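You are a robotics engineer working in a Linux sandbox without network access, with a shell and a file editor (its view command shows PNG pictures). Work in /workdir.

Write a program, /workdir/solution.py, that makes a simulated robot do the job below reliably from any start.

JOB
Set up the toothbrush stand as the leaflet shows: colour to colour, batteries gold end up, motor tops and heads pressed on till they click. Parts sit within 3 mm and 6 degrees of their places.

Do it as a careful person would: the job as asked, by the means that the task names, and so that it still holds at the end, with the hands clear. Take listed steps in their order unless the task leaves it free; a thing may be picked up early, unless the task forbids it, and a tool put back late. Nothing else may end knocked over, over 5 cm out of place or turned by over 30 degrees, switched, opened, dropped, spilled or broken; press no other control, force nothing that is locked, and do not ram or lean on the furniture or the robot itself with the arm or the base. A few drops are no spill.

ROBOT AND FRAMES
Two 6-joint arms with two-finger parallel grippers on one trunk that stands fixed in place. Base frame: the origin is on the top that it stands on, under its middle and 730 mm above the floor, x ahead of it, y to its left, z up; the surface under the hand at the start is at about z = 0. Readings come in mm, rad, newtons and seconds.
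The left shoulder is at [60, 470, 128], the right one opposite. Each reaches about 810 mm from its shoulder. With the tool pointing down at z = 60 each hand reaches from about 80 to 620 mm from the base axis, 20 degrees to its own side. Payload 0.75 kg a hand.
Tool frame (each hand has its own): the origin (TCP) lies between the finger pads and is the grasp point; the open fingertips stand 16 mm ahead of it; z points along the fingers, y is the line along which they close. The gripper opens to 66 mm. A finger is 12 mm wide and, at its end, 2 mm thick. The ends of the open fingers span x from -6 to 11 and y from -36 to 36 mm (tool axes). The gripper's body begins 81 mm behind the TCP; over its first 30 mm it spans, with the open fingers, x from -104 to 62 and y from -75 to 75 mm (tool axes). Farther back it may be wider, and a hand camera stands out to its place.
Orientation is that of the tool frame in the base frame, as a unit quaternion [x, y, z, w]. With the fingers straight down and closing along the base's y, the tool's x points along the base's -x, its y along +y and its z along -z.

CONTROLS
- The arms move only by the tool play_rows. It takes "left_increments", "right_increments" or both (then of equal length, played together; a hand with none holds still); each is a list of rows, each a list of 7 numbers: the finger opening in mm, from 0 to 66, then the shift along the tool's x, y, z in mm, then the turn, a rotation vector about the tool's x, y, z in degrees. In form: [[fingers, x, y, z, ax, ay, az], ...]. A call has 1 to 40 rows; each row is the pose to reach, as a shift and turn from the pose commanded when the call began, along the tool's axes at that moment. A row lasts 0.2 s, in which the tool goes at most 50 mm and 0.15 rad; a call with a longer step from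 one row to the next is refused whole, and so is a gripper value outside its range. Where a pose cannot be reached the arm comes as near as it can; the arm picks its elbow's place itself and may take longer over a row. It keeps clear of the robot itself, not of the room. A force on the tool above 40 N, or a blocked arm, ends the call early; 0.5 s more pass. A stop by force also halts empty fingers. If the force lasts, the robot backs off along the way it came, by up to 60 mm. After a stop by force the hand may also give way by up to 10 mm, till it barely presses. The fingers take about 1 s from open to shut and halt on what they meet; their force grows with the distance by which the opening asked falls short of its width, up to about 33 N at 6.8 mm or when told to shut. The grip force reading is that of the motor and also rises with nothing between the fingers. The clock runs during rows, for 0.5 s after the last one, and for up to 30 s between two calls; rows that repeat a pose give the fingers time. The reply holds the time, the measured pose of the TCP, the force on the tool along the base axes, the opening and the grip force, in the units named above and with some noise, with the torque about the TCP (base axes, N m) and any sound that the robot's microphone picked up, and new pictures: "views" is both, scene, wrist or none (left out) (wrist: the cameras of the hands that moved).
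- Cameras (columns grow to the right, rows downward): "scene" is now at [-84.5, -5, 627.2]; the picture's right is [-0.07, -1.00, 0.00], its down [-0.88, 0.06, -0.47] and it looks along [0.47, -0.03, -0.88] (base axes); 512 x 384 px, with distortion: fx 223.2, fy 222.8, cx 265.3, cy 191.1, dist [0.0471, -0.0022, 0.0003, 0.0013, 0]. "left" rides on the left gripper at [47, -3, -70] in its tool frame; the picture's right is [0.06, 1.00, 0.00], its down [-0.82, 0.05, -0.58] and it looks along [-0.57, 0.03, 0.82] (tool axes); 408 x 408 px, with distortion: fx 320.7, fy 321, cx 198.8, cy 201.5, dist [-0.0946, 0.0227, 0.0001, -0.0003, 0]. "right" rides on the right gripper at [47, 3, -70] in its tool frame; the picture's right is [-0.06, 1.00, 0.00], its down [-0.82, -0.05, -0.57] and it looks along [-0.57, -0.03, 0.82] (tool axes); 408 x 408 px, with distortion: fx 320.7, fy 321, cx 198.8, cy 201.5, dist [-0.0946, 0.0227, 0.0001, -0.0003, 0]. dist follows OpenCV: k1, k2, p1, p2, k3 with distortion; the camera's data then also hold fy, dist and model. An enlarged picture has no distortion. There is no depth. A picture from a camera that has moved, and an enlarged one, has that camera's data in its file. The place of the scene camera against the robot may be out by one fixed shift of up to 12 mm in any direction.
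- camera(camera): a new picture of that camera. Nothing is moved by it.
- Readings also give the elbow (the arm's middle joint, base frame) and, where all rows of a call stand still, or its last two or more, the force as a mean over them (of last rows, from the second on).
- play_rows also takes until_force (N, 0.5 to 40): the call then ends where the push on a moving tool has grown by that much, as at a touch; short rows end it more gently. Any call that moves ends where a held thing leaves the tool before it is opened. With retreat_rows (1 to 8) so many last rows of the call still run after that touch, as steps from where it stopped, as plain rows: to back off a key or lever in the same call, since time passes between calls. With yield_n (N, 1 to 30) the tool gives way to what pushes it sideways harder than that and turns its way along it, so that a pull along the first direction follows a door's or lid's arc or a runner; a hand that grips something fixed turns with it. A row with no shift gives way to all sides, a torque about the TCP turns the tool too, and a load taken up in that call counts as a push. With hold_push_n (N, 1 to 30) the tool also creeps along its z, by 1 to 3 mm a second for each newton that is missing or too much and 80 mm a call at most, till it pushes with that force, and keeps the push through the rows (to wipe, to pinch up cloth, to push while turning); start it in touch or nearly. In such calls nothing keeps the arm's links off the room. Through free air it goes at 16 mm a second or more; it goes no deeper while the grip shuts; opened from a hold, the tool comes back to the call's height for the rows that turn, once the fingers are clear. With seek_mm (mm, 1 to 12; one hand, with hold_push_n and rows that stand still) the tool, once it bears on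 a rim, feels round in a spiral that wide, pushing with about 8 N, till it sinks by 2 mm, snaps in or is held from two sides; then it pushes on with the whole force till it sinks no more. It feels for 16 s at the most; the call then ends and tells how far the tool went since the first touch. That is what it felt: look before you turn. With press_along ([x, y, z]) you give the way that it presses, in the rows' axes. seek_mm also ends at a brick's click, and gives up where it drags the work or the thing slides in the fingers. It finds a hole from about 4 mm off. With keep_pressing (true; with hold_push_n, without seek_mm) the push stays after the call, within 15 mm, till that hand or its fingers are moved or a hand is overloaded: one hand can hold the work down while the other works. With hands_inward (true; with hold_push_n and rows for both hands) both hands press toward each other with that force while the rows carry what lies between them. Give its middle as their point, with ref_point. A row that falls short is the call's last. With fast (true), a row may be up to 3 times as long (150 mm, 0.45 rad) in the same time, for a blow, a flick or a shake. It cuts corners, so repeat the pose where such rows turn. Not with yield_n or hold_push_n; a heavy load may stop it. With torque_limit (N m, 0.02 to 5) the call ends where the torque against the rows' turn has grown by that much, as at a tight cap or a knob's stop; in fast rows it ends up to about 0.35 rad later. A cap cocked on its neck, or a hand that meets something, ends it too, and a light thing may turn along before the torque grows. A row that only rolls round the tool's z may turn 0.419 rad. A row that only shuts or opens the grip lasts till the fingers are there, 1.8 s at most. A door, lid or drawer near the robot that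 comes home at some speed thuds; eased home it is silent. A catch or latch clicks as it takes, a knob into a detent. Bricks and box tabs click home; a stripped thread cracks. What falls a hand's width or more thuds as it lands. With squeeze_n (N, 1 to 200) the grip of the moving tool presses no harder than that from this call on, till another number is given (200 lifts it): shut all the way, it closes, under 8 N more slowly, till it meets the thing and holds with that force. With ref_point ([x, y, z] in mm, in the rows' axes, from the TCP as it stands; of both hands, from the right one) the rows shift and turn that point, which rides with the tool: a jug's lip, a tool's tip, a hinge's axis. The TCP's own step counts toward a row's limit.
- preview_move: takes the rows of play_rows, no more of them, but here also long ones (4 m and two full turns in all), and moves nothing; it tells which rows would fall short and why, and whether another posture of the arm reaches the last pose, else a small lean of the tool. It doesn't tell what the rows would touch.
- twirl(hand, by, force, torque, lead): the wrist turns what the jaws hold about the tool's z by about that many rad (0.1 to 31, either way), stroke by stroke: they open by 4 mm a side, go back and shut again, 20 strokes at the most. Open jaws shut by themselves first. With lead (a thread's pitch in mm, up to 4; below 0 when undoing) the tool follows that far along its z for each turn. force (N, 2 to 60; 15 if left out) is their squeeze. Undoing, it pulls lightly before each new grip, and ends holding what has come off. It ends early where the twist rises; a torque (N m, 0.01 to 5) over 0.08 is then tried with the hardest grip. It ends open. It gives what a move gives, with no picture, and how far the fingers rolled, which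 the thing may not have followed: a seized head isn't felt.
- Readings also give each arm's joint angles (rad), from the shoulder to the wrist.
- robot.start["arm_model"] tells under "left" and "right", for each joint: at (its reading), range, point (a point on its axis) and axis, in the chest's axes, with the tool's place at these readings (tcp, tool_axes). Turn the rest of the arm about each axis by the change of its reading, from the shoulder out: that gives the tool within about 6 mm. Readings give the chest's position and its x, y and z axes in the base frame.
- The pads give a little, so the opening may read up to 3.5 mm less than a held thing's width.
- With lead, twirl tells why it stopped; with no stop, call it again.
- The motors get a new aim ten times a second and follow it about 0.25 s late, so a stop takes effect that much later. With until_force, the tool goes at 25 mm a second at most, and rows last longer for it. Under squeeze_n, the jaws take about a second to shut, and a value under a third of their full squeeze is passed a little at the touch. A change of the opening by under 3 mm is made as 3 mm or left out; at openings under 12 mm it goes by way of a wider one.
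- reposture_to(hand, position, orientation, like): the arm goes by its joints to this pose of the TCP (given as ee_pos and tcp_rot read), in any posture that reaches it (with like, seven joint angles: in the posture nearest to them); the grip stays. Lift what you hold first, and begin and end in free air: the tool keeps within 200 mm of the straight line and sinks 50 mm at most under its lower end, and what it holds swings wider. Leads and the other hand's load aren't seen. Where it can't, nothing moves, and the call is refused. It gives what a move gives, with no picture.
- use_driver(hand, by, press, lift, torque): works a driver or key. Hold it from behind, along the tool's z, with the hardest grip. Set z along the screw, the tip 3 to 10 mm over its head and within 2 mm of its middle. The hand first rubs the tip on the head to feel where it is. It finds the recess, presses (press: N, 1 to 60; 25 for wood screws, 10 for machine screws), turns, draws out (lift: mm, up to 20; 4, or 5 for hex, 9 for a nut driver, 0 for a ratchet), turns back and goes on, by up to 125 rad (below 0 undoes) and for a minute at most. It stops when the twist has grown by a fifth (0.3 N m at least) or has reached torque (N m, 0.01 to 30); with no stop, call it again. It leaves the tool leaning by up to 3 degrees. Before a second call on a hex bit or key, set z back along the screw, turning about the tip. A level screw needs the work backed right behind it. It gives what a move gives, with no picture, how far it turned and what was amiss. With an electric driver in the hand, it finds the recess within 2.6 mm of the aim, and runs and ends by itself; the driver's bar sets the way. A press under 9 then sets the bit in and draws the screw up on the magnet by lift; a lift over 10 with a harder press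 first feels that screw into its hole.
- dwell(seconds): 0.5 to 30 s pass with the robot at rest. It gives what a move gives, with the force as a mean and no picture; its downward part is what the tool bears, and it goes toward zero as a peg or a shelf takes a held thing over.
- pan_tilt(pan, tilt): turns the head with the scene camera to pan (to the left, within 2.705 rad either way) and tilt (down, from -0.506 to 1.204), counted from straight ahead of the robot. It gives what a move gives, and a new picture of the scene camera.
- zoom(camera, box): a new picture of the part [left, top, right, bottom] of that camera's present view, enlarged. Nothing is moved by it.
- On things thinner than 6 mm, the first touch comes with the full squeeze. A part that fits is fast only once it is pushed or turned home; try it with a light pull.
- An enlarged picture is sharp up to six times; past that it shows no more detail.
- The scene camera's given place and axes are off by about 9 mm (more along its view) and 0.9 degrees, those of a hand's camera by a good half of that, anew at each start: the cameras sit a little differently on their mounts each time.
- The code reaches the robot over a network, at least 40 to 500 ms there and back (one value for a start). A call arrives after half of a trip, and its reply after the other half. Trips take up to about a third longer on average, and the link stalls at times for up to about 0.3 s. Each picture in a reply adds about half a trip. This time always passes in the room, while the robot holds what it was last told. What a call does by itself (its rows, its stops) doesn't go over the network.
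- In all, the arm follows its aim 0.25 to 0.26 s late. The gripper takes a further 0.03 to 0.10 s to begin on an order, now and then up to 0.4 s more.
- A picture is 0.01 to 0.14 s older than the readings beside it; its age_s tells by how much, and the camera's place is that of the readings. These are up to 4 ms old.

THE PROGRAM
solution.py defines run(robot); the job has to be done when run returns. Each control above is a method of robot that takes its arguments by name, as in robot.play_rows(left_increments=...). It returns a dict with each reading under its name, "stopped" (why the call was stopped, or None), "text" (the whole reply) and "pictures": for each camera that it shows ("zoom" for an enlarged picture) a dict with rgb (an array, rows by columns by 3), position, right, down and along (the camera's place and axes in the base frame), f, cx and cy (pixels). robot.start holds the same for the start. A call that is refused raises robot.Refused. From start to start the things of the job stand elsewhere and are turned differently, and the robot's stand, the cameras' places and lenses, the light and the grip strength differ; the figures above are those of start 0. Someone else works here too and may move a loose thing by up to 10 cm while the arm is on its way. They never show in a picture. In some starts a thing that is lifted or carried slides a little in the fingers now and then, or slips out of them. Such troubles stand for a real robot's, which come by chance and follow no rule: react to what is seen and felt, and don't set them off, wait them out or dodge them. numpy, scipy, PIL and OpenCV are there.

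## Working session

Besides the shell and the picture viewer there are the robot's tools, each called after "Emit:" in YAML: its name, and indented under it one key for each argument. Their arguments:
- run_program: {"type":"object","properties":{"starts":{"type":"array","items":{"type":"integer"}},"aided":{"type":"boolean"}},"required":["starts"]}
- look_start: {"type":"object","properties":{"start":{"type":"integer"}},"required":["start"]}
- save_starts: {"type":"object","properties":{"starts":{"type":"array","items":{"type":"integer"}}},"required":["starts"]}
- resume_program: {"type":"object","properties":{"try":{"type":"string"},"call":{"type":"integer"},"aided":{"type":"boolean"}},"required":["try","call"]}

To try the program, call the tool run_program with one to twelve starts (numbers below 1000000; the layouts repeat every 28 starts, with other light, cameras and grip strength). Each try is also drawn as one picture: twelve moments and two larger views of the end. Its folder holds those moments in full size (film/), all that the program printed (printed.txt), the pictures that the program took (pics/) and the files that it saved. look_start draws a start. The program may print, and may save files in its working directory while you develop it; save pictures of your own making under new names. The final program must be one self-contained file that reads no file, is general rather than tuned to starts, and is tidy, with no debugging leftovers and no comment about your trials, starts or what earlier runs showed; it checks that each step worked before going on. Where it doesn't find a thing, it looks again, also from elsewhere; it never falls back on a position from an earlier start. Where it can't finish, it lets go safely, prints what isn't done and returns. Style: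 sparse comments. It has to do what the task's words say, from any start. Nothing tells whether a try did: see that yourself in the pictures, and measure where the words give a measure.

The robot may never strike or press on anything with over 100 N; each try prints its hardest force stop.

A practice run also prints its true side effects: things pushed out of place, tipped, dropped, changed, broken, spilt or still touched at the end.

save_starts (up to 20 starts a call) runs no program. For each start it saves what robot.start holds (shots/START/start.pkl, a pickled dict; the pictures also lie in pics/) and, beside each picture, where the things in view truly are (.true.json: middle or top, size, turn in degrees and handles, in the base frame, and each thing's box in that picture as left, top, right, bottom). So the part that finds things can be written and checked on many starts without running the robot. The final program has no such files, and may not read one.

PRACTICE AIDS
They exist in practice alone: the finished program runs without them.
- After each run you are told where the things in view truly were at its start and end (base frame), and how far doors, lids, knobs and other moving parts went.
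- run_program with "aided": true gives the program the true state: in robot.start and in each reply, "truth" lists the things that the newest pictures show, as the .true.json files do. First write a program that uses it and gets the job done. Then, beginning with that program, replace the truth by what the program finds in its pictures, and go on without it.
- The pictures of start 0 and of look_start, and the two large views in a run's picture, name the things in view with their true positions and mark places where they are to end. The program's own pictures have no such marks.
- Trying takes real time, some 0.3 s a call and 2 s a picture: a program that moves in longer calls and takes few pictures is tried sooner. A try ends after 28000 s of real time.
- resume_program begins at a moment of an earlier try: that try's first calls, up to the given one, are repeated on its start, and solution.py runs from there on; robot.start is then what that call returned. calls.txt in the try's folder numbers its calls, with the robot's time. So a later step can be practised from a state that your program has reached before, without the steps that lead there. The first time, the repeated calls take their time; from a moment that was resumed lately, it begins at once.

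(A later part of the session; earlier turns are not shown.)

Emit:
run_program:
  starts: [20,21,22,23,24,25]

```text
start 20: the program ran to its end; ended at 1177 s after 836 calls; force stops 0; side effects: none; picture: runs/045_start20/film.png
truly, at the start (base frame, mm): red brush handle middle [236.0, 318.0, 47.0], turned -121.0 degrees; black brush battery middle [341.0, 424.0, 33.0], turned 148.0 degrees; yellow brush handle middle [254.0, 429.0, 47.0], turned 20.0 degrees; black brush battery middle [333.0, 383.0, 33.0], turned -19.0 degrees; green brush handle middle [412.0, 191.0, 13.0], turned 3.0 degrees; black brush battery middle [194.0, 337.0, 33.0], turned 1.0 degrees; blue brush handle middle [338.0, 334.0, 47.0], turned -116.0 degrees; black brush battery middle [240.0, 250.0, 33.0], turned 26.0 degrees; orange rinse beaker middle [455.0, 364.0, 26.0], turned 103.0 degrees; teal toothpaste tube middle [355.0, 7.0, 11.0], turned -4.0 degrees; red motor top middle [133.0, -181.0, 13.0], turned 55.0 degrees; red brush head middle [213.0, -261.0, 41.0], turned -90.0 degrees; yellow motor top middle [375.0, -261.0, 21.0], turned 106.0 degrees; yellow brush head middle [213.0, -207.0, 41.0], turned -90.0 degrees; green motor top middle [324.0, -197.0, 21.0], turned -166.0 degrees; green brush head middle [213.0, -153.0, 41.0], turned -90.0 degrees
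truly, at the end (base frame, mm): red brush handle middle [241.0, 161.0, 55.0], turned -90.0 degrees; black brush battery middle [241.0, -1.0, 83.0], turned 151.0 degrees; yellow brush handle middle [241.0, 107.0, 55.0], turned -91.0 degrees; black brush battery middle [241.0, 53.0, 83.0], turned -16.0 degrees; green brush handle middle [241.0, 53.0, 55.0], turned -91.0 degrees; blue brush handle middle [241.0, -1.0, 55.0], turned -90.0 degrees; orange rinse beaker middle [304.0, 134.0, 54.0], turned 117.0 degrees; teal toothpaste tube middle [303.0, 25.0, 71.0], turned -93.0 degrees; red motor top middle [241.0, 161.0, 124.0], turned 169.0 degrees; red brush head middle [239.0, 161.0, 171.0], turned -89.0 degrees; yellow motor top middle [241.0, 107.0, 124.0], turned -74.0 degrees; yellow brush head middle [240.0, 107.0, 171.0], turned -90.0 degrees; green motor top middle [241.0, 53.0, 124.0], turned -158.0 degrees; green brush head middle [239.0, 53.0, 171.0], turned -91.0 degrees; blue motor top middle [241.0, -1.0, 124.0], turned -166.0 degrees; blue brush head middle [240.0, -1.0, 171.0], turned -90.0 degrees

start 21: the program ran to its end; ended at 1521 s after 784 calls; force stops 0; side effects: none; picture: runs/045_start21/film.png
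truly, at the start (base frame, mm): red brush handle middle [276.0, 202.0, 47.0], turned -87.0 degrees; black brush battery middle [272.0, 265.0, 33.0], turned -28.0 degrees; yellow brush handle middle [330.0, 316.0, 47.0], turned -139.0 degrees; black brush battery middle [248.0, 298.0, 33.0], turned 169.0 degrees; green brush handle middle [379.0, 310.0, 47.0], turned 115.0 degrees; black brush battery middle [232.0, 224.0, 33.0], turned 99.0 degrees; blue brush handle middle [219.0, 390.0, 13.0], turned 6.0 degrees; black brush battery middle [328.0, 154.0, 33.0], turned -180.0 degrees; orange rinse beaker middle [362.0, 235.0, 46.0], turned -107.0 degrees; teal toothpaste tube middle [372.0, -236.0, 63.0], turned -116.0 degrees; red motor top middle [287.0, -183.0, 21.0], turned 103.0 degrees; red brush head middle [205.0, -354.0, 41.0], turned -90.0 degrees; yellow motor top middle [414.0, -134.0, 13.0], turned 57.0 degrees; yellow brush head middle [204.0, -300.0, 41.0], turned -90.0 degrees; green motor top middle [358.0, -333.0, 21.0], turned 48.0 degrees; green brush head middle [204.0, -246.0, 41.0], turned -90.0 degrees
truly, at the end (base frame, mm): red brush handle middle [241.0, 61.0, 55.0], turned -91.0 degrees; yellow brush handle middle [241.0, 7.0, 55.0], turned -91.0 degrees; green brush handle middle [241.0, -47.0, 55.0], turned -91.0 degrees; blue brush handle middle [241.0, -101.0, 55.0], turned -90.0 degrees; black brush battery middle [241.0, 61.0, 83.0], turned 165.0 degrees; orange rinse beaker middle [302.0, 34.0, 54.0], turned -105.0 degrees; teal toothpaste tube middle [303.0, -73.0, 71.0], turned -90.0 degrees; red motor top middle [241.0, 61.0, 124.0], turned -158.0 degrees; red brush head middle [239.0, 61.0, 171.0], turned -90.0 degrees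; yellow motor top middle [241.0, 7.0, 124.0], turned 81.0 degrees; yellow brush head middle [239.0, 7.0, 171.0], turned -91.0 degrees; green motor top middle [241.0, -47.0, 124.0], turned -38.0 degrees; green brush head middle [239.0, -47.0, 171.0], turned -93.0 degrees; blue motor top middle [241.0, -101.0, 124.0], turned 16.0 degrees; blue brush head middle [240.0, -101.0, 171.0], turned -92.0 degrees; brush head board middle [277.0, -273.0, 11.0], turned -90.0 degrees

start 22: the program ran to its end; ended at 1626 s after 980 calls; force stops 1, the hardest at 40 N; side effects: none; picture: runs/045_start22/film.png
truly, at the start (base frame, mm): red brush handle middle [279.0, 307.0, 47.0], turned -90.0 degrees; black brush battery middle [281.0, 402.0, 33.0], turned -148.0 degrees; yellow brush handle middle [353.0, 412.0, 47.0], turned -65.0 degrees; black brush battery middle [325.0, 330.0, 33.0], turned 76.0 degrees; green brush handle middle [318.0, 249.0, 47.0], turned 0.0 degrees; black brush battery middle [208.0, 473.0, 7.0], turned 0.0 degrees; blue brush handle middle [280.0, 441.0, 47.0], turned 171.0 degrees; black brush battery middle [409.0, 364.0, 25.0], turned -36.0 degrees; orange rinse beaker middle [387.0, 275.0, 46.0], turned 153.0 degrees; teal toothpaste tube middle [389.0, -144.0, 63.0], turned -113.0 degrees; red motor top middle [311.0, -111.0, 21.0], turned -47.0 degrees; red brush head middle [213.0, -261.0, 41.0], turned -90.0 degrees; yellow motor top middle [327.0, -261.0, 21.0], turned 52.0 degrees; yellow brush head middle [213.0, -207.0, 41.0], turned -90.0 degrees; green motor top middle [370.0, -78.0, 21.0], turned 83.0 degrees; green brush head middle [213.0, -153.0, 41.0], turned -90.0 degrees
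truly, at the end (base frame, mm): red brush handle middle [241.0, 161.0, 55.0], turned -90.0 degrees; yellow brush handle middle [241.0, 107.0, 55.0], turned -89.0 degrees; black brush battery middle [241.0, 53.0, 83.0], turned 75.0 degrees; green brush handle middle [241.0, 53.0, 55.0], turned -89.0 degrees; black brush battery middle [208.0, 473.0, 7.0], turned 0.0 degrees; blue brush handle middle [241.0, -2.0, 55.0], turned -90.0 degrees; black brush battery middle [241.0, 161.0, 83.0], turned -48.0 degrees; orange rinse beaker middle [302.0, 134.0, 54.0], turned 150.0 degrees; teal toothpaste tube middle [303.0, 26.0, 71.0], turned -89.0 degrees; red motor top middle [241.0, 161.0, 124.0], turned 98.0 degrees; red brush head middle [239.0, 161.0, 171.0], turned -90.0 degrees; yellow motor top middle [241.0, 107.0, 124.0], turned -143.0 degrees; yellow brush head middle [239.0, 107.0, 171.0], turned -89.0 degrees; green motor top middle [241.0, 53.0, 124.0], turned -15.0 degrees; green brush head middle [240.0, 53.0, 171.0], turned -89.0 degrees; blue motor top middle [317.0, -180.0, 21.0], turned 35.0 degrees
Not done: the blue top is not in its place.
Not done: the blue head is not in its place.
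Not done: the battery is not in its place.

start 23: the program ran to its end; ended at 1195 s after 807 calls; force stops 0; side effects: none; picture: runs/045_start23/film.png
truly, at the start (base frame, mm): red brush handle middle [340.0, 401.0, 47.0], turned -87.0 degrees; black brush battery middle [358.0, 450.0, 33.0], turned -130.0 degrees; yellow brush handle middle [299.0, 589.0, 13.0], turned -179.0 degrees; black brush battery middle [391.0, 432.0, 33.0], turned 27.0 degrees; green brush handle middle [235.0, 605.0, 13.0], turned 3.0 degrees; black brush battery middle [390.0, 464.0, 33.0], turned 48.0 degrees; blue brush handle middle [388.0, 544.0, 47.0], turned -86.0 degrees; black brush battery middle [239.0, 351.0, 33.0], turned 58.0 degrees; orange rinse beaker middle [423.0, 352.0, 46.0], turned -49.0 degrees; teal toothpaste tube middle [444.0, 4.0, 63.0], turned -68.0 degrees; red motor top middle [359.0, -164.0, 21.0], turned -1.0 degrees; red brush head middle [263.0, -161.0, 41.0], turned -90.0 degrees; yellow motor top middle [428.0, -119.0, 21.0], turned 30.0 degrees; yellow brush head middle [263.0, -107.0, 41.0], turned -90.0 degrees; green motor top middle [248.0, 65.0, 13.0], turned 72.0 degrees; green brush head middle [263.0, -53.0, 41.0], turned -90.0 degrees
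truly, at the end (base frame, mm): red brush handle middle [291.0, 261.0, 55.0], turned -90.0 degrees; black brush battery middle [292.0, 207.0, 83.0], turned -141.0 degrees; yellow brush handle middle [291.0, 207.0, 55.0], turned -89.0 degrees; black brush battery middle [292.0, 153.0, 83.0], turned 33.0 degrees; green brush handle middle [291.0, 153.0, 55.0], turned -91.0 degrees; black brush battery middle [291.0, 99.0, 83.0], turned 53.0 degrees; blue brush handle middle [291.0, 99.0, 55.0], turned -87.0 degrees; orange rinse beaker middle [353.0, 234.0, 54.0], turned -46.0 degrees; teal toothpaste tube middle [353.0, 125.0, 71.0], turned -91.0 degrees; red motor top middle [291.0, 261.0, 124.0], turned -60.0 degrees; red brush head middle [290.0, 260.0, 171.0], turned -89.0 degrees; yellow motor top middle [291.0, 207.0, 124.0], turned -107.0 degrees; yellow brush head middle [290.0, 207.0, 171.0], turned -88.0 degrees; green motor top middle [291.0, 153.0, 124.0], turned 97.0 degrees; green brush head middle [290.0, 152.0, 172.0], turned -90.0 degrees; blue motor top middle [291.0, 99.0, 124.0], turned -45.0 degrees

start 24: the program ran to its end; ended at 1291 s after 804 calls; force stops 0; side effects: none; picture: runs/045_start24/film.png
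truly, at the start (base frame, mm): red brush handle middle [262.0, 448.0, 47.0], turned 160.0 degrees; black brush battery middle [276.0, 489.0, 33.0], turned -84.0 degrees; yellow brush handle middle [276.0, 545.0, 47.0], turned -167.0 degrees; black brush battery middle [301.0, 455.0, 33.0], turned -27.0 degrees; green brush handle middle [254.0, 364.0, 47.0], turned 153.0 degrees; black brush battery middle [215.0, 417.0, 33.0], turned -89.0 degrees; blue brush handle middle [352.0, 477.0, 47.0], turned 4.0 degrees; black brush battery middle [215.0, 341.0, 33.0], turned -18.0 degrees; orange rinse beaker middle [328.0, 383.0, 46.0], turned 106.0 degrees; teal toothpaste tube middle [345.0, -166.0, 63.0], turned -5.0 degrees; red motor top middle [464.0, -170.0, 13.0], turned 157.0 degrees; red brush head middle [213.0, -161.0, 41.0], turned -90.0 degrees; yellow motor top middle [386.0, 19.0, 21.0], turned -3.0 degrees; yellow brush head middle [213.0, -107.0, 41.0], turned -90.0 degrees; green motor top middle [153.0, -47.0, 13.0], turned -143.0 degrees; green brush head middle [213.0, -53.0, 41.0], turned -90.0 degrees
truly, at the end (base frame, mm): red brush handle middle [241.0, 261.0, 55.0], turned -91.0 degrees; yellow brush handle middle [241.0, 207.0, 55.0], turned -93.0 degrees; black brush battery middle [241.0, 207.0, 83.0], turned -33.0 degrees; green brush handle middle [241.0, 153.0, 55.0], turned -92.0 degrees; blue brush handle middle [241.0, 99.0, 55.0], turned -90.0 degrees; orange rinse beaker middle [303.0, 234.0, 54.0], turned 106.0 degrees; teal toothpaste tube middle [303.0, 126.0, 71.0], turned 89.0 degrees; red motor top middle [241.0, 261.0, 124.0], turned 38.0 degrees; red brush head middle [240.0, 261.0, 171.0], turned -86.0 degrees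; yellow motor top middle [241.0, 207.0, 124.0], turned -87.0 degrees; yellow brush head middle [239.0, 207.0, 171.0], turned -90.0 degrees; green motor top middle [241.0, 153.0, 124.0], turned -109.0 degrees; green brush head middle [239.0, 153.0, 171.0], turned -89.0 degrees; blue motor top middle [241.0, 99.0, 124.0], turned -51.0 degrees; blue brush head middle [240.0, 99.0, 171.0], turned -88.0 degrees; brush handle board middle [285.0, 444.0, 10.0], turned -90.0 degrees

start 25: the program ran to its end; ended at 1094 s after 766 calls; force stops 0; side effects: none; picture: runs/045_start25/film.png
truly, at the start (base frame, mm): red brush handle middle [313.0, 352.0, 47.0], turned -40.0 degrees; black brush battery middle [347.0, 449.0, 33.0], turned 157.0 degrees; yellow brush handle middle [330.0, 499.0, 47.0], turned -27.0 degrees; black brush battery middle [394.0, 425.0, 33.0], turned 128.0 degrees; green brush handle middle [425.0, 366.0, 47.0], turned -51.0 degrees; black brush battery middle [265.0, 363.0, 33.0], turned -90.0 degrees; blue brush handle middle [394.0, 551.0, 13.0], turned 179.0 degrees; black brush battery middle [215.0, 309.0, 25.0], turned 143.0 degrees; orange rinse beaker middle [428.0, 225.0, 26.0], turned 173.0 degrees; teal toothpaste tube middle [351.0, -208.0, 63.0], turned 45.0 degrees; red motor top middle [237.0, 1.0, 13.0], turned 97.0 degrees; red brush head middle [263.0, -211.0, 41.0], turned -90.0 degrees; yellow motor top middle [495.0, -92.0, 13.0], turned -138.0 degrees; yellow brush head middle [263.0, -157.0, 41.0], turned -90.0 degrees; green motor top middle [350.0, -56.0, 21.0], turned -17.0 degrees; green brush head middle [263.0, -103.0, 41.0], turned -90.0 degrees
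truly, at the end (base frame, mm): red brush handle middle [291.0, 211.0, 55.0], turned -89.0 degrees; yellow brush handle middle [291.0, 157.0, 55.0], turned -89.0 degrees; black brush battery middle [291.0, 156.0, 83.0], turned 122.0 degrees; green brush handle middle [291.0, 103.0, 55.0], turned -91.0 degrees; blue brush handle middle [291.0, 49.0, 55.0], turned -89.0 degrees; orange rinse beaker middle [353.0, 185.0, 54.0], turned 62.0 degrees; teal toothpaste tube middle [353.0, 76.0, 71.0], turned 90.0 degrees; red motor top middle [291.0, 211.0, 124.0], turned -128.0 degrees; red brush head middle [289.0, 211.0, 171.0], turned -89.0 degrees; yellow motor top middle [291.0, 157.0, 124.0], turned 149.0 degrees; yellow brush head middle [289.0, 157.0, 171.0], turned -89.0 degrees; green motor top middle [291.0, 103.0, 124.0], turned -74.0 degrees; green brush head middle [289.0, 103.0, 171.0], turned -90.0 degrees; blue motor top middle [291.0, 49.0, 124.0], turned -82.0 degrees; blue brush head middle [289.0, 49.0, 171.0], turned -89.0 degrees; brush handle board middle [335.0, 390.0, 10.0], turned -90.0 degrees
```

View /workdir/runs/045_start22/film.png

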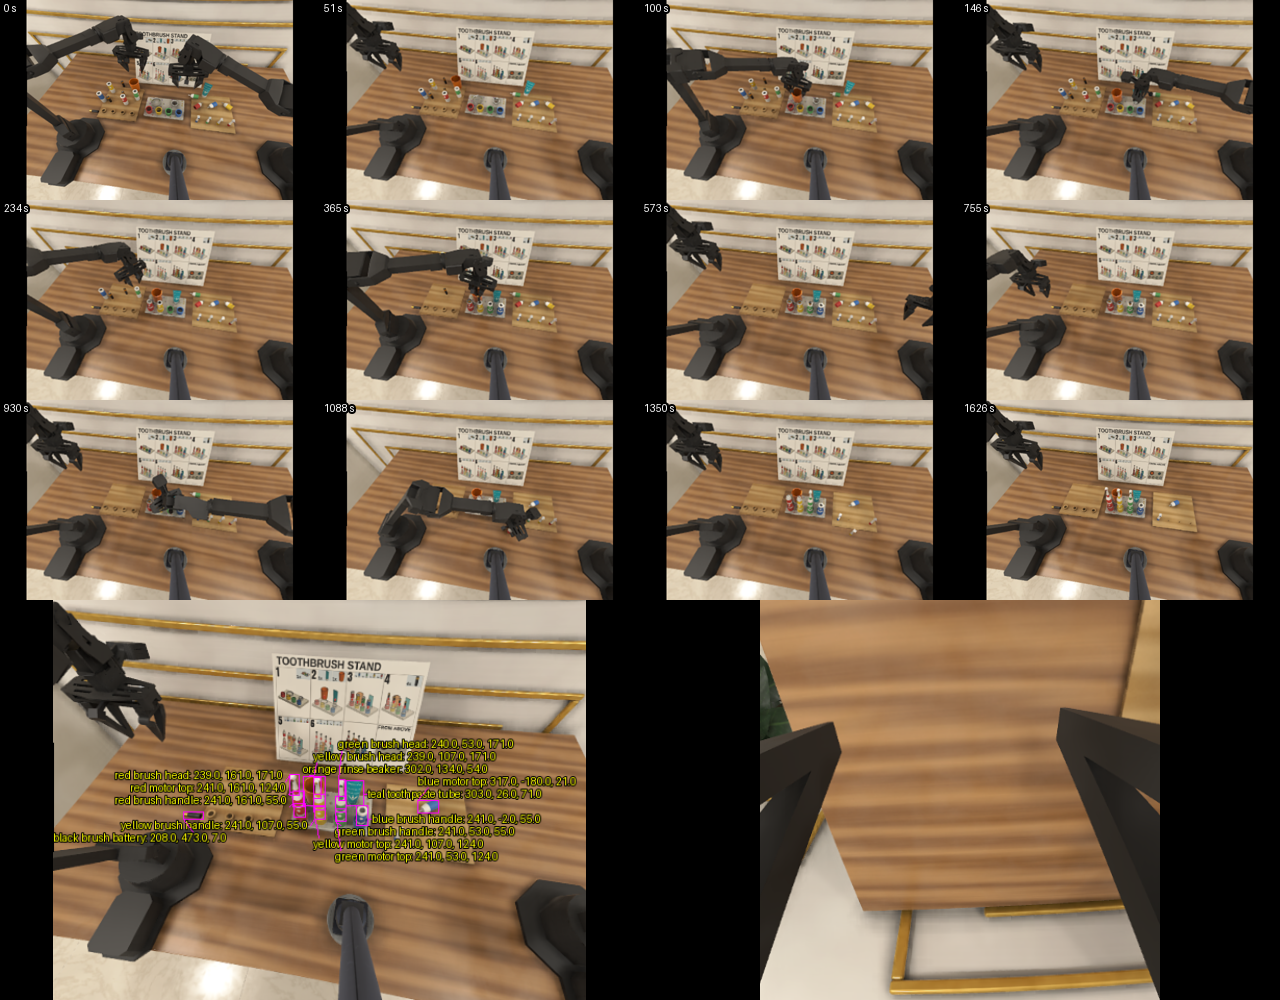

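```bash
cd /workdir && ls runs/045_start22 && cat runs/045_start22/printed.txt && ls runs/045_start22/pics | wc -l && sed -n 1,30p runs/045_start22/calls.txt | cut -c1-200; cat src/09_job.py
```

```text
calls.txt
film
film.png
pics
printed.txt
solution.py
Not done: the blue top is not in its place.
Not done: the blue head is not in its place.
Not done: the battery is not in its place.
1066
1 1.2 s pan_tilt
2 2.5 s reposture_to
3 5.4 s play_rows
4 6.4 s reposture_to
5 10.6 s play_rows
6 10.9 s zoom
7 11.5 s zoom
8 11.9 s zoom
9 12.5 s zoom
10 12.9 s zoom
11 13.4 s zoom
12 13.9 s zoom
13 14.4 s zoom
14 15.0 s zoom
15 15.5 s zoom
16 16.0 s zoom
17 16.5 s zoom
18 16.9 s zoom
19 17.4 s zoom
20 17.9 s zoom
21 33.2 s play_rows
22 33.6 s zoom
23 38.2 s play_rows
24 38.5 s zoom
25 44.7 s play_rows
26 45.1 s zoom
27 51.3 s play_rows
28 57.1 s play_rows
29 57.5 s zoom
30 63.7 s play_rows
# The job.

STEPS = (("beaker", "tube"), ("handle",), ("battery",), ("top",), ("head",))
BELOW = {"battery": ("handle",), "top": ("handle", "battery"), "head": ("top",)}
SEAT_Z = {"battery": 42.0, "top": 77.5, "head": 45.0}
ENTRY = {"beaker": 8.0, "tube": 16.0, "handle": 28.0, "battery": 36.0, "top": 14.5, "head": 14.0}
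PLAY = {"beaker": 1.0, "tube": 1.5, "handle": 0.8, "battery": 0.6, "top": 1.0, "head": 1.0}
SYMMETRY = {"handle": 2 * np.pi, "head": 2 * np.pi, "tube": np.pi}
SNAPPING = ("top", "head")
PERCHING = (3, 5, 6.5, 7.5)  # pushes in N that stay short of the snap
PRESSING = (6, 10, 14, 18, 23, 28)
TABLE = np.array([[120, -700, 0], [120, 800, 0], [580, -700, 60], [580, 800, 60]])
MAX_TURNS = 12
SURE_TURN = {"handle": 1.7 * DEG, "tube": 1.0 * DEG, "head": 0.8 * DEG}


class Job:
    def __init__(self, robot):
        self.belief = Belief()
        self.hands = [Hand(self.belief, robot, side) for side in ("left", "right")]
        for hand in self.hands:
            hand.pair = self.hands
        self.head = Head(self.belief, robot)
        self.scene = Scene(self.belief, self.head, self.hands)
        self.planner = Planner(self.scene)
        self.busy = self.reviewed = self.trying = self.suspect = None

    def part(self, kind, colour):
        return next((p for p in self.scene.parts if (p.kind, p.colour) == (kind, colour)), None)

    def seat(self, part):
        """The thing that takes the part, and the pose that the part is to have."""
        stand = self.scene.stand
        if part.kind in SEAT_Z:
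            base = self.part("top" if part.kind == "head" else "handle", part.colour or "red")
            at = EZ * SEAT_Z[part.kind]
            T = base.pose() if base.state == "set" else self.seat(base)[1]
        else:
            base, T, spots = stand, stand.pose(), {"beaker": BEAKER_AT, "tube": TUBE_AT}
            at = (*(spots.get(part.kind) or (SOCKET_X, ROW[part.colour])), FLOOR_Z)
        return base, pose(frame(T[:3, 2], stand.pose()[:3, 0]), point(T, at))

    def offset(self, part):
        """How far the part is from its seat: sideways, upward, in tilt and in turn."""
        T = inverse(self.seat(part)[1]) @ part.pose()
        turned = wrap(yaw_of(T), SYMMETRY[part.kind]) if part.kind in SYMMETRY else 0.0
        return np.hypot(*point(T, EZ * ENTRY[part.kind])[:2]), T[2, 3], tilt_of(T), turned

    def is_home(self, part):
        aside, up, tilt, _ = self.offset(part)
        fast = part.clicked or part.kind not in SNAPPING
        return aside < 5 and up < 3.5 and tilt < 6 * DEG and fast

    def is_perched(self, part):
        """Whether the part is a head that sits on its shaft and waits to be pressed on."""
        if part.kind != "head" or part.state in ("lost", "set") or not self.is_due(part):
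            return False
        aside, up, tilt, _ = self.offset(part)
        return aside < 8 and abs(up) < 11 and tilt < 12 * DEG

    def knows_turn(self, part, within=None):
        if part.kind not in SYMMETRY:
            return True
        doubt = np.sqrt(self.belief.doubt(self.scene.stand, part)[5, 5])
        return part.faced and doubt < (within or SURE_TURN[part.kind])

    def riders(self, part):
        """The parts that sit in or on the part."""
        near = [p for p in self.scene.parts if p.parent is part]
        return near + [rider for p in near for rider in self.riders(p)]

    # Looking

    def survey(self):
        """Checks with the scene camera that all is still in place, and seeks what is not."""
        scene, view = self.scene, self.head.view(TABLE)
        if scene.top is None:
            scene.find_table(view)
        seen = scene.observe(view)
        if scene.stand.state != "lost" and not seen[scene.stand] \
                and scene.search_again(view, scene.stand):
            seen = scene.observe(view)
        for part in scene.parts:
            in_stand = part.parent is scene.stand and not self.riders(part) and seen[scene.stand]
            if seen.get(part) is False and (part.state == "loose" or in_stand):
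                self.lose(part)
                note('LOST', part.name)  #D
        for thing in scene.fixtures + scene.parts:
            if thing.state == "lost":
                self.find(view, thing)
        note('survey', snap(scene, view, '', seen), 'missing', [t.name for t in scene.fixtures + scene.parts if t.state == 'lost'])  #D

    def find(self, view, thing):
        """Looks for a lost thing on the table; one that has been in a hand, also in its seat."""
        scene, last, handled = self.scene, thing.pose(), thing.turns and self.is_due(thing)

        def in_seat(height, leaning):
            return handled and scene.try_at(view, thing, moved(self.seat(thing)[1], EZ * height),
                                            leaning)

        def on_table():
            refuted = thing.vacated * (view.camera is self.head)
            return scene.search(view, thing) \
                and all(np.linalg.norm(thing.pose()[:3, 3] - place) > 10 for place in refuted)

        if in_seat(0, False) or on_table() or in_seat(ENTRY.get(thing.kind, 0) - 5, True):
            if handled and (self.is_home(thing) or self.is_perched(thing)):
                self.settle_in(thing)
            return True
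        thing.state = "lost"
        thing.put(None, last)
        return False

    def glance(self):
        """A quick check that no loose part has left its place."""
        loose = [part for part in self.scene.parts if part.state == "loose"]
        view = self.head.view(np.array([point(part.pose(), part.spot) for part in loose]), 600)
        for part in loose:
            if self.scene.has_gone(view, part):
                note('GLANCE', part.name, snap(self.scene, view, 'glance'))  #D
                if part is self.suspect:
                    self.lose(part)
                self.suspect = part
                raise Trouble("the " + part.name + " has been moved")

    def look(self, hand, thing, zoom=1.0, at=None, keen=True):
        """Takes a picture with the hand's camera. Returns whether the thing is in its place."""
        view = hand.view(point(thing.pose(), thing.shape.middle if at is None else at), zoom)
        before = dump_look(self.scene, view, hand, thing)  #D
        if not hand.held and zoom == 1:
            self.scene.see_fingers(view, hand)
        if hand.held:
            hand.held.loosen(spread(0.2, [0.4, 0.4, 0.4 * (not hand.held.shape.is_round)]),
                             pose(p=inverse(hand.held.local)[:3, 3]))
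        seen = self.scene.observe(view, thing if keen else None)
        if seen.get(thing) is None and thing.state in ("loose", "set"):
            seen[thing] = self.scene.track(view.in_shade(), thing)
        report_look(self.scene, view, hand, thing, seen, before)  #D
        if thing.kind == "tube" and not thing.faced \
                and self.scene.search_again(view, thing, self.seat(thing)[1]):
            note('  searched seat', np.divide(self.offset(thing), [1, 1, DEG, DEG]))  #D
            thing.faced = True
            if self.is_home(thing):
                self.settle_in(thing)
            return True
        astray = seen.get(thing) is False or seen.get(thing) is None and zoom == 1
        if astray and thing in self.scene.parts and not thing.parent \
                and self.scene.search_again(view, thing):
            note('  searched', True, snap(self.scene, view, 'again'))  #D
            return True
        return seen.get(thing)

    def confirm(self, hand, part, zoom=1.0, at=None, keen=True):
        seen = self.look(hand, part, zoom, at, keen)
        if seen is False:
            part.vacated.append(part.pose()[:3, 3])
            self.lose(part)
            raise Trouble("the " + part.name + " has gone")
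        return seen

    def lose(self, part):
        for thing in self.riders(part)[::-1] + [part]:
            thing.hang_on(None)
            thing.state = "lost"
        for hand in self.hands:
            hand.held = None if hand.held is part else hand.held

    def calibrate(self, hand):
        """Shows the stand to the hand's camera in several postures, to learn the arm's errors."""
        stand = self.scene.stand
        middle = point(stand.pose(), (-10, 0, 20))
        heading = np.arctan2(*(middle - hand.mount[:3, 3])[1::-1])
        for roll, lean, far in ((0, 0, 310), (70, 15, 270), (-70, 15, 270), (0, -15, 290)):
            R = turn(EZ * heading) @ turn(EY * -lean * DEG) @ turn(EZ * roll * DEG) @ DOWN
            T = pose(R, middle - R @ (EYE + far * SIGHT))
            if np.isfinite(self.planner.posture_cost(hand, T, 0)) \
                    and self.planner.hand_room(T, FULL_OPENING) > 18 and self.go_to_look(hand, T):
                self.look(hand, stand)
        note('calibrated', hand.errors[:6] / DEG, hand.camera.local[:3, 3] - hand.eye[:3, 3])  #D

    def inspect(self, part):
        """Looks at a part from close by, from more sides until its front is known. True if seen."""
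        ever, tried = False, []
        mark = part.parent and {"handle": BUTTON_Z, "head": BRUSH_Z - 20}.get(part.kind)
        for _ in range(4):
            side = None
            if not part.faced and not part.unseen.all():
                side = unit(part.pose()[:3, :3] @ CIRCLE[part.unseen].sum(0))
            elif mark:
                side = -part.pose()[:3, 0]
            hand, T = self.planner.viewpoint(point(part.pose(), part.spot), side, self.busy, tried)
            if hand is None or side is not None and side[2] < -0.5:
                break
            tried.append(T)
            if not self.go_to_look(hand, T):
                continue
            seen = self.confirm(hand, part)
            if mark:
                seen = self.look(hand, part, 2.4, EZ * mark) or seen
            ever |= bool(seen)
            if seen and (self.knows_turn(part) if part.parent else part.faced):
                break
        part.faced |= part.kind != "handle"
        return ever

    @staticmethod
    def doubt_turn(part, degrees):
        """The part may have turned; a tube or a head, by any angle."""
        part.loosen(spread(0, [0, 0, degrees]))
        if part.kind != "handle":
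            part.forget_front()

    def review(self):
        """Measures anew how the parts on the stand are turned."""
        parts = [p for p in self.scene.parts if p.state == "set" and p.kind in SYMMETRY]
        for part in parts:
            self.doubt_turn(part, 2 if part.kind == "head" else 4)
        for part in parts:
            if not self.knows_turn(part):
                self.inspect(part)
        note('REVIEW', [(p.name, '%.1f' % (self.offset(p)[3] / DEG), '%.1f' % (self.belief.doubt(self.scene.stand, p)[5, 5] ** .5 / DEG)) for p in parts])  #D

    def seek(self, thing):
        """Looks for a lost thing with the hands' cameras: where it was last, then all round."""
        scene, last = self.scene, thing.pose()[:3, 3] * [1, 1, 0]
        grid = np.mgrid[130:551:140, -675:676:150, :1].reshape(3, -1).T.astype(float)
        places = sorted(grid[scene.on_table(grid)], key=lambda place: np.linalg.norm(place - last))
        places = [last] * 2 * int(last.any()) + places
        tried = []
        for place in places:
            hand, T = self.planner.viewpoint(place, None, self.busy, tried[-1:], (230, 290))
            if hand and self.go_to_look(hand, T):
                tried.append(T)
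                view = hand.view()
                scene.observe(view)
                found = self.find(view, thing)
                note('  seek', thing.name, found, snap(scene, view, 'seek'))  #D
                if found:
                    return True
        return False

    # Moving

    def park(self):
        if self.busy:
            self.travel(self.busy, self.busy.park, FULL_OPENING)
        self.busy = None

    def travel(self, hand, T, opening):
        if self.busy is not hand:
            self.park()
        self.busy = hand
        if hand.held:
            hand.drive(self.planner.route(hand, T, hand.opening), 0.8)
            return
        before, start = hand.opening, hand.pose()
        out = self.planner.clearing(hand, start, before, opening)
        if out is not start:
            hand.drive(hand.line(out), 0.5)
        over = self.planner.clearing(hand, T, opening, before)
        hand.drive(self.planner.route(hand, over, opening), 1, opening)
        if over is not T:
            hand.drive(hand.line(T), 0.5)

    def go_to_look(self, hand, T):
        try:
            self.travel(hand, T, FULL_OPENING)
        except Blocked:
            note('BLOCKED')  #D
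            return False
        return True

    def grasp(self, part, plan):
        """Shuts a hand on the part as plan() advises. Returns the hand and the rest of the plan."""
        seen = False
        for attempt in range(3):
            cost, hand, grasp, onward = plan()
            if np.isinf(cost):
                raise Trouble("no grasp for the " + part.name)
            width = grasp_width(part, grasp)
            opening = opening_for(part, grasp)
            way = self.planner.way_out(part.pose() @ grasp, opening)
            hover = self.planner.hover(hand, part.pose() @ grasp, way, opening)
            note('plan %s cost %.1f %s tilt %d at %.0f' % (part.name, cost, hand.side, np.arctan2(grasp[2, 0], -grasp[2, 2]) / DEG, point(grasp, PAD)[2]), 'room %.1f' % self.planner.hand_room(part.pose() @ grasp, opening, [part]))  #D
            self.trying = part, hover
            note('   hover at %.0f' % np.linalg.norm(difference(hover, part.pose() @ grasp)[:3]))  #D
            far, turned = hand.error(hover)
            if far < 10 and turned < 0.1 and abs(hand.grip - opening) < 3:
                break
            self.travel(hand, hover, opening)
            if part.state == "loose" and not attempt:
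                self.glance()
            seen = self.confirm(hand, part)

        def target(far):
            T = part.pose() @ grasp
            if self.planner.hand_room(T, opening, [part]) < 2:  # the planned lean has room
                T = pose(hover[:3, :3], point(T, PAD) - hover[:3, :3] @ PAD)
            return moved(T, way * far)

        for far, within in ((18, 2.5), (0, 1.5)):
            hand.settle(target(far), within)
< truncated lines 344-445 >
...start, part = hand.pose(), hand.held
        for force in forces:
            if not part.clicked:
                sunk = max(start[2, 3] - hand.pose()[2, 3], 0)
                hand.push(hand.solve(moved(start, -EZ * sunk)), part.pose()[:3, 3], force)
                note(' press', force, difference(start, hand.pose()) / spread(1, 1), hand.force)  #D

    def press(self, hand):
        part = hand.held
        self.bear_down(hand, PRESSING)
        part.clicked |= bool(self.offset(part)[1] < 2.5)  # a click between two calls goes unheard

    def release(self, hand, base):
        part = hand.held
        opening = max(opening_for(part, inverse(part.local)), min(hand.opening + 9, FULL_OPENING))
        hand.set_grip(opening)
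        part.hang_on(base)
        part.loosen(spread(0.7, [1.5, 1.5, 0 if part.shape.is_round else 1.5]))
        part.state, hand.held = "loose", None
        way = self.planner.way_out(hand.pose(), opening)
        hand.drive(hand.line(moved(hand.pose(), way * 45)), 0.4)

    def bring(self, part, aside=False):
        """Moves the part one stage on: to its seat, or to where it can be gripped anew."""
        if not part.faced or tilt_of(part.pose()) > 0.1 \
                or self.is_perched(part) and not self.knows_turn(part):
            self.inspect(part)
        if self.is_due(part) and self.is_home(part) or self.is_perched(part):
            self.settle_in(part)
            if part.state != "set":
                self.fasten(part)
            return
        hand, (poses, left) = self.grasp(
            part, lambda: self.planner.plan(part, self.seat(part)[1], aside or not part.faced))
        hand.drive(hand.line(moved(hand.pose(), EZ * 40)), 0.4)
        self.confirm(hand, part, 1.3)
        left[:len(TURNS)] += insertion_cost(part, inverse(part.local))
        k = self.choose(hand, poses, left)
        note('goes to', k // 24, poses[k][:3, 3], 'left %.1f' % left[k])  #D
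        if k < len(TURNS):
            self.insert(hand, TURNS[k])
        else:
            self.set_down(hand, poses[k])

    def set_down(self, hand, place):
        """Lets the held part go at a free place, which is shunned from then on if that fails."""
        part = hand.held
        self.planner.shunned.append(place[:3, 3])
        self.lower(hand, lambda: place, 0)
        self.planner.shunned.pop()
        self.release(hand, None)
        self.confirm(hand, part)

    def insert(self, hand, turned):
        """Puts the held part in its seat. A head is only perched there, to be checked first."""
        part = hand.held
        self.lower(hand, lambda: self.seat(part)[1] @ turned, ENTRY[part.kind])
        if part.kind == "top":
            self.press(hand)
        if part.kind in ("tube", "handle"):
            self.reviewed = None
        self.leave(hand)

    def fasten(self, head):
        """Lines a perched head up with its handle and, after a small turn, presses it on."""
        aim = np.clip(0.7 * self.offset(self.part("handle", head.colour))[3], -3 * DEG, 3 * DEG)
        hand, stroke = self.grasp_to_turn(head, aim - self.offset(head)[3])
        start = head.pose()
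        if abs(stroke) > DEG:  # borne down on, the handle does not turn along
            for angle in np.linspace(0, stroke, 2 + int(abs(stroke) / 0.15)):
                tool = start @ flat(0, 0, angle) @ inverse(head.local)
                hand.push(hand.solve(tool), start[:3, 3], 4)
                note(' twisted', difference(start @ flat(0, 0, stroke), head.pose()) / spread(1, 1))  #D
        if abs(stroke) < (6 + head.turns / 2) * DEG:
            self.press(hand)
        self.leave(hand)

    def leave(self, hand):
        """Lets the held part go in its seat, and sees whether it is there."""
        part = hand.held
        self.scene.stand.loosen(spread([0.4, 0.4, 0], [0, 0, 0.2]))
        if part.kind in SEAT_Z:
            self.part("handle", part.colour).loosen(spread(0, [0, 0, 6]))
        self.release(hand, self.seat(part)[0])
        if part.clicked or self.is_perched(part):
            self.settle_in(part)
        seen = self.look(hand, part)
        note('SET', part.name, np.divide(self.offset(part), [1, 1, DEG, DEG]), part.clicked)  #D
        if part.clicked:
            return
        if not seen or not (self.is_home(part) or self.is_perched(part)):
            part.loosen(*part.slip())
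            if not (self.inspect(part) or seen):
                self.lose(part)
                raise Trouble("the " + part.name + " is not to be seen")
            note('SET again', part.name, np.divide(self.offset(part), [1, 1, DEG, DEG]))  #D
        if self.is_perched(part):
            self.doubt_turn(part, 6)
            self.inspect(part)
            note('PERCHED', part.name, np.divide(self.offset(part), [1, 1, DEG, DEG]))  #D
        elif self.is_home(part):
            self.settle_in(part)
        else:
            part.hang_on(None)
            raise Trouble("the " + part.name + " is not home")

    def settle_in(self, part):
        """Takes in that the part is in its seat or perched on it, which leaves it little play."""
        base, seat = self.seat(part)
        part.hang_on(base)
        T = inverse(base.pose()) @ seat @ flat(0, 0, yaw_of(inverse(seat) @ part.pose()))
        fast = part.clicked or part.kind not in SNAPPING
        play = 0.3 if part.clicked else PLAY[part.kind]
        H = np.eye(6)[:5] / spread([play / 2, play / 2, 0.3 if fast else 30], play)[:5, None]
        self.belief.fuse(base, part, T, H, np.zeros(5), np.eye(5))
        part.state = "set" if fast else "loose"

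    def turns_of(self, part):
        """How a part and the head that is fixed on it are turned from the front."""
        heads = [p for p in self.riders(part) if p.kind == "head" and p.state == "set"
                 and self.reviewed == "end" and self.belief.doubt(part, p)[5, 5] < (2.5 * DEG) ** 2]
        return [self.offset(p)[3] for p in [part] + heads]

    def grasp_to_turn(self, part, angle):
        """Grips a part in its seat. Returns the hand and the angle that one stroke allows."""
        stroke = np.clip(angle, -40 * DEG, 40 * DEG)
        hand, _ = self.grasp(part, lambda: self.planner.plan_twist(part, flat(0, 0, stroke)))
        return hand, stroke

    def straighten(self, part):
        """Turns a part on the stand, with the parts that ride on it, to face the front."""
        turns = self.turns_of(part)
        hand, stroke = self.grasp_to_turn(part, -(max(turns) + min(turns)) / 2)
        goal, reviewed, self.reviewed = part.pose() @ flat(0, 0, stroke), self.reviewed, None
        for _ in range(3):
            if abs(difference(goal, part.pose())[5]) > 0.7 * DEG:
                hand.drive(hand.line(goal @ inverse(part.local)), 0.2, free=False)
                note(' twisted', difference(goal, part.pose()) / spread(1, 1))  #D
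        self.release(hand, self.scene.stand)
        self.settle_in(part)
        self.doubt_turn(part, 2)
        self.inspect(part)
        self.reviewed = reviewed
        note('TWISTED', part.name, np.array(turns) / DEG, np.array(self.turns_of(part)) / DEG)  #D

    def put_down(self, hand):
        """Sets the held part down at a free place: upright, lying, or else as it hangs."""
        part = hand.held
        R = part.pose()[:3, :3]
        hanging = pose(R, -EZ * (part.shape.corners @ R[2]).min())
        poses = np.array([(pose(p=spot) @ TURNS, [lying(part, T, spot) for T in TURNS],
                           moved(TURNS @ hanging, spot))
                          for spot in self.planner.spots(part, part.pose())]).reshape(-1, 4, 4)
        left = np.resize(np.repeat([0.0, 4.0, 8.0], len(TURNS)), len(poses))
        self.set_down(hand, poses[self.choose(hand, poses, left)])

    def recover(self):
        """After a trouble: gets the hand empty and free, and takes stock."""
        hand = self.busy
        if hand:
            part = hand.held
            if part and (part.clicked or self.riders(part) or self.is_perched(part)):
                self.release(hand, self.seat(part)[0])
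                if self.offset(part)[0] < 10:
                    self.settle_in(part)
            hand.drive(hand.line(moved(hand.pose(), EZ * 45)), 0.4)
            if hand.held and hand.opening < min(hand.width / 2, 2):
                self.lose(part)
            elif hand.held:
                self.confirm(hand, part)
                self.put_down(hand)
        self.park()
        self.survey()

    # Deciding

    def is_due(self, part):
        """Whether all that has to be under the part is in place."""
        below = [self.part(kind, part.colour) for kind in BELOW.get(part.kind, ())]
        return all(p and p.state == "set" for p in below)

    def due_parts(self):
        """The parts of the first step that is not done and can still be worked at."""
        cells = [p for p in self.scene.parts if p.kind == "battery"]
        filled = [p.colour for p in cells if p.state == "set"]
        empty = [c for c in COLOURS if c not in filled and self.part("handle", c).state == "set"]
        for cell in cells:
            if cell.state != "set":
                cell.colour = empty[0] if empty else None
        for kinds in STEPS:
            parts = [p for p in self.scene.parts if p.kind in kinds and p.state != "set"
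                     and p.turns < MAX_TURNS and self.is_due(p)]
            if parts:
                return parts
        return []

    def askew(self):
        """A part on the stand that is known not to face the front."""
        for part in self.scene.parts:
            if part.kind in ("handle", "tube") and part.state == "set" and part.turns < MAX_TURNS:
                turns = self.turns_of(part)
                if np.abs(turns).max() > 3.8 * DEG and abs(max(turns) + min(turns)) > 3 * DEG \
                        and self.knows_turn(part, 1.7 * DEG):
                    return part
        return None

    def movable(self, but):
        return [p for p in self.scene.parts
                if p is not but and p.state == "loose" and p.turns < MAX_TURNS]

    def in_the_way(self, part):
        """A loose part that blocks the part's seat."""
        goal = self.seat(part)[1]
        column = apply(goal, np.vstack([part.shape.skin[0][::3] + EZ * z for z in (0, 30)]))
        for other in self.movable(part):
            if other.distance(column).min() < 4:
                return other
        return None

    def neighbour_to_move(self, part):
        """A loose part that keeps the hands off the part or its seat."""
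        goal, middle = self.seat(part)[1], point(part.pose(), part.shape.middle)
        gaps = {p: p.distance(np.array([middle, goal[:3, 3]])).min() for p in self.movable(part)}
        near = sorted((p for p in gaps if gaps[p] < 110), key=gaps.get)
        for group in [[p] for p in near] + [near] * bool(near):
            if np.isfinite(self.planner.plan(part, goal, ignore=group)[0]):
                for other in group:
                    if np.isfinite(self.planner.plan(other, self.seat(other)[1], True)[0]):
                        return other
        return None

    def step(self):
        """Does the next thing that is to be done. False if there is none."""
        parts = self.due_parts()
        stage = parts[0].kind if parts else "end"
        if stage in ("head", "end") and stage != self.reviewed:
            checkpoint(self, self.scene.stand)  #D
            self.park()
            self.survey()
            self.review()
            self.reviewed = stage
            return True
        part = self.askew() if stage == self.reviewed else None
        if part:
            checkpoint(self, part)  #D
            part.turns += 2
            self.straighten(part)
        elif any(p.state == "loose" for p in parts):
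            costs = {p: 0 for p in parts if self.is_perched(p)} \
                or {p: self.planner.plan(p, self.seat(p)[1])[0]
                    for p in parts if p.state == "loose"}
            part = min(costs, key=lambda p: (bool(self.in_the_way(p)), costs[p], p.turns))
            checkpoint(self, part)  #D
            part.turns += 1
            other = self.in_the_way(part) or np.isinf(costs[part]) and self.neighbour_to_move(part)
            if other:
                note('ASIDE', other.name)  #D
                other.turns += 1
            self.bring(other or part, bool(other))
        elif parts:
            checkpoint(self, parts[0])  #D
            parts[0].turns += 1
            if not self.seek(parts[0]):
                parts[0].turns += MAX_TURNS // 2
        return bool(part or parts)

    def prepare(self):
        for hand in self.hands:
            hand.drive(hand.line(hand.park))
        for _ in range(3):
            self.survey()
            if all(thing.state != "lost" for thing in self.scene.fixtures):
                break
        if self.scene.stand.state == "lost" and not self.seek(self.scene.stand):
            raise Trouble("the stand is not to be found")
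        for hand in self.hands:
            self.calibrate(hand)

    def work(self):
        troubles, upset = 0, False
        while troubles < 40:
            try:
                if upset:
                    self.recover()
                upset, self.trying = False, None
                if not self.step():
                    return
            except (Trouble, ValueError) as trouble:
                if self.trying and not upset:
                    self.trying[0].shunned.append(self.trying[1])
                note('TROUBLE', trouble, *[traceback.format_exc()] * isinstance(trouble, ValueError))  #D
                troubles, upset = troubles + 1, True

    def finish(self):
        """Lets go of what is still held, gets the hands clear and tells what is left undone."""
        for _ in range(3):
            try:
                if self.busy and self.busy.held:
                    self.recover()
                self.park()
                break
            except Trouble:
                self.back_off(self.busy)
        for part in self.scene.parts:
            if part.state != "set":
                print("Not done: the", part.name, "is not in its place.")
            elif abs(self.offset(part)[3]) > 6 * DEG:
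                print("Not done: the", part.name, "does not face the front.")

    def back_off(self, hand):
        """Lowers what the hand holds onto whatever is below, lets go of it and rises."""
        with contextlib.suppress(Trouble):
            if hand.held:
                height = apply(hand.held.pose(), hand.held.shape.corners)[:, 2].min()
                hand.feel_down(height)
        with contextlib.suppress(Trouble):
            if hand.held:
                self.release(hand, None)
            hand.drive(hand.line(moved(hand.pose(), EZ * 60)), 0.4)


def run(robot):
    job = Job(robot)
    try:
        job.prepare()
        job.work()
    except Exception as error:
        print("Giving up:", repr(error))
    job.finish()
```

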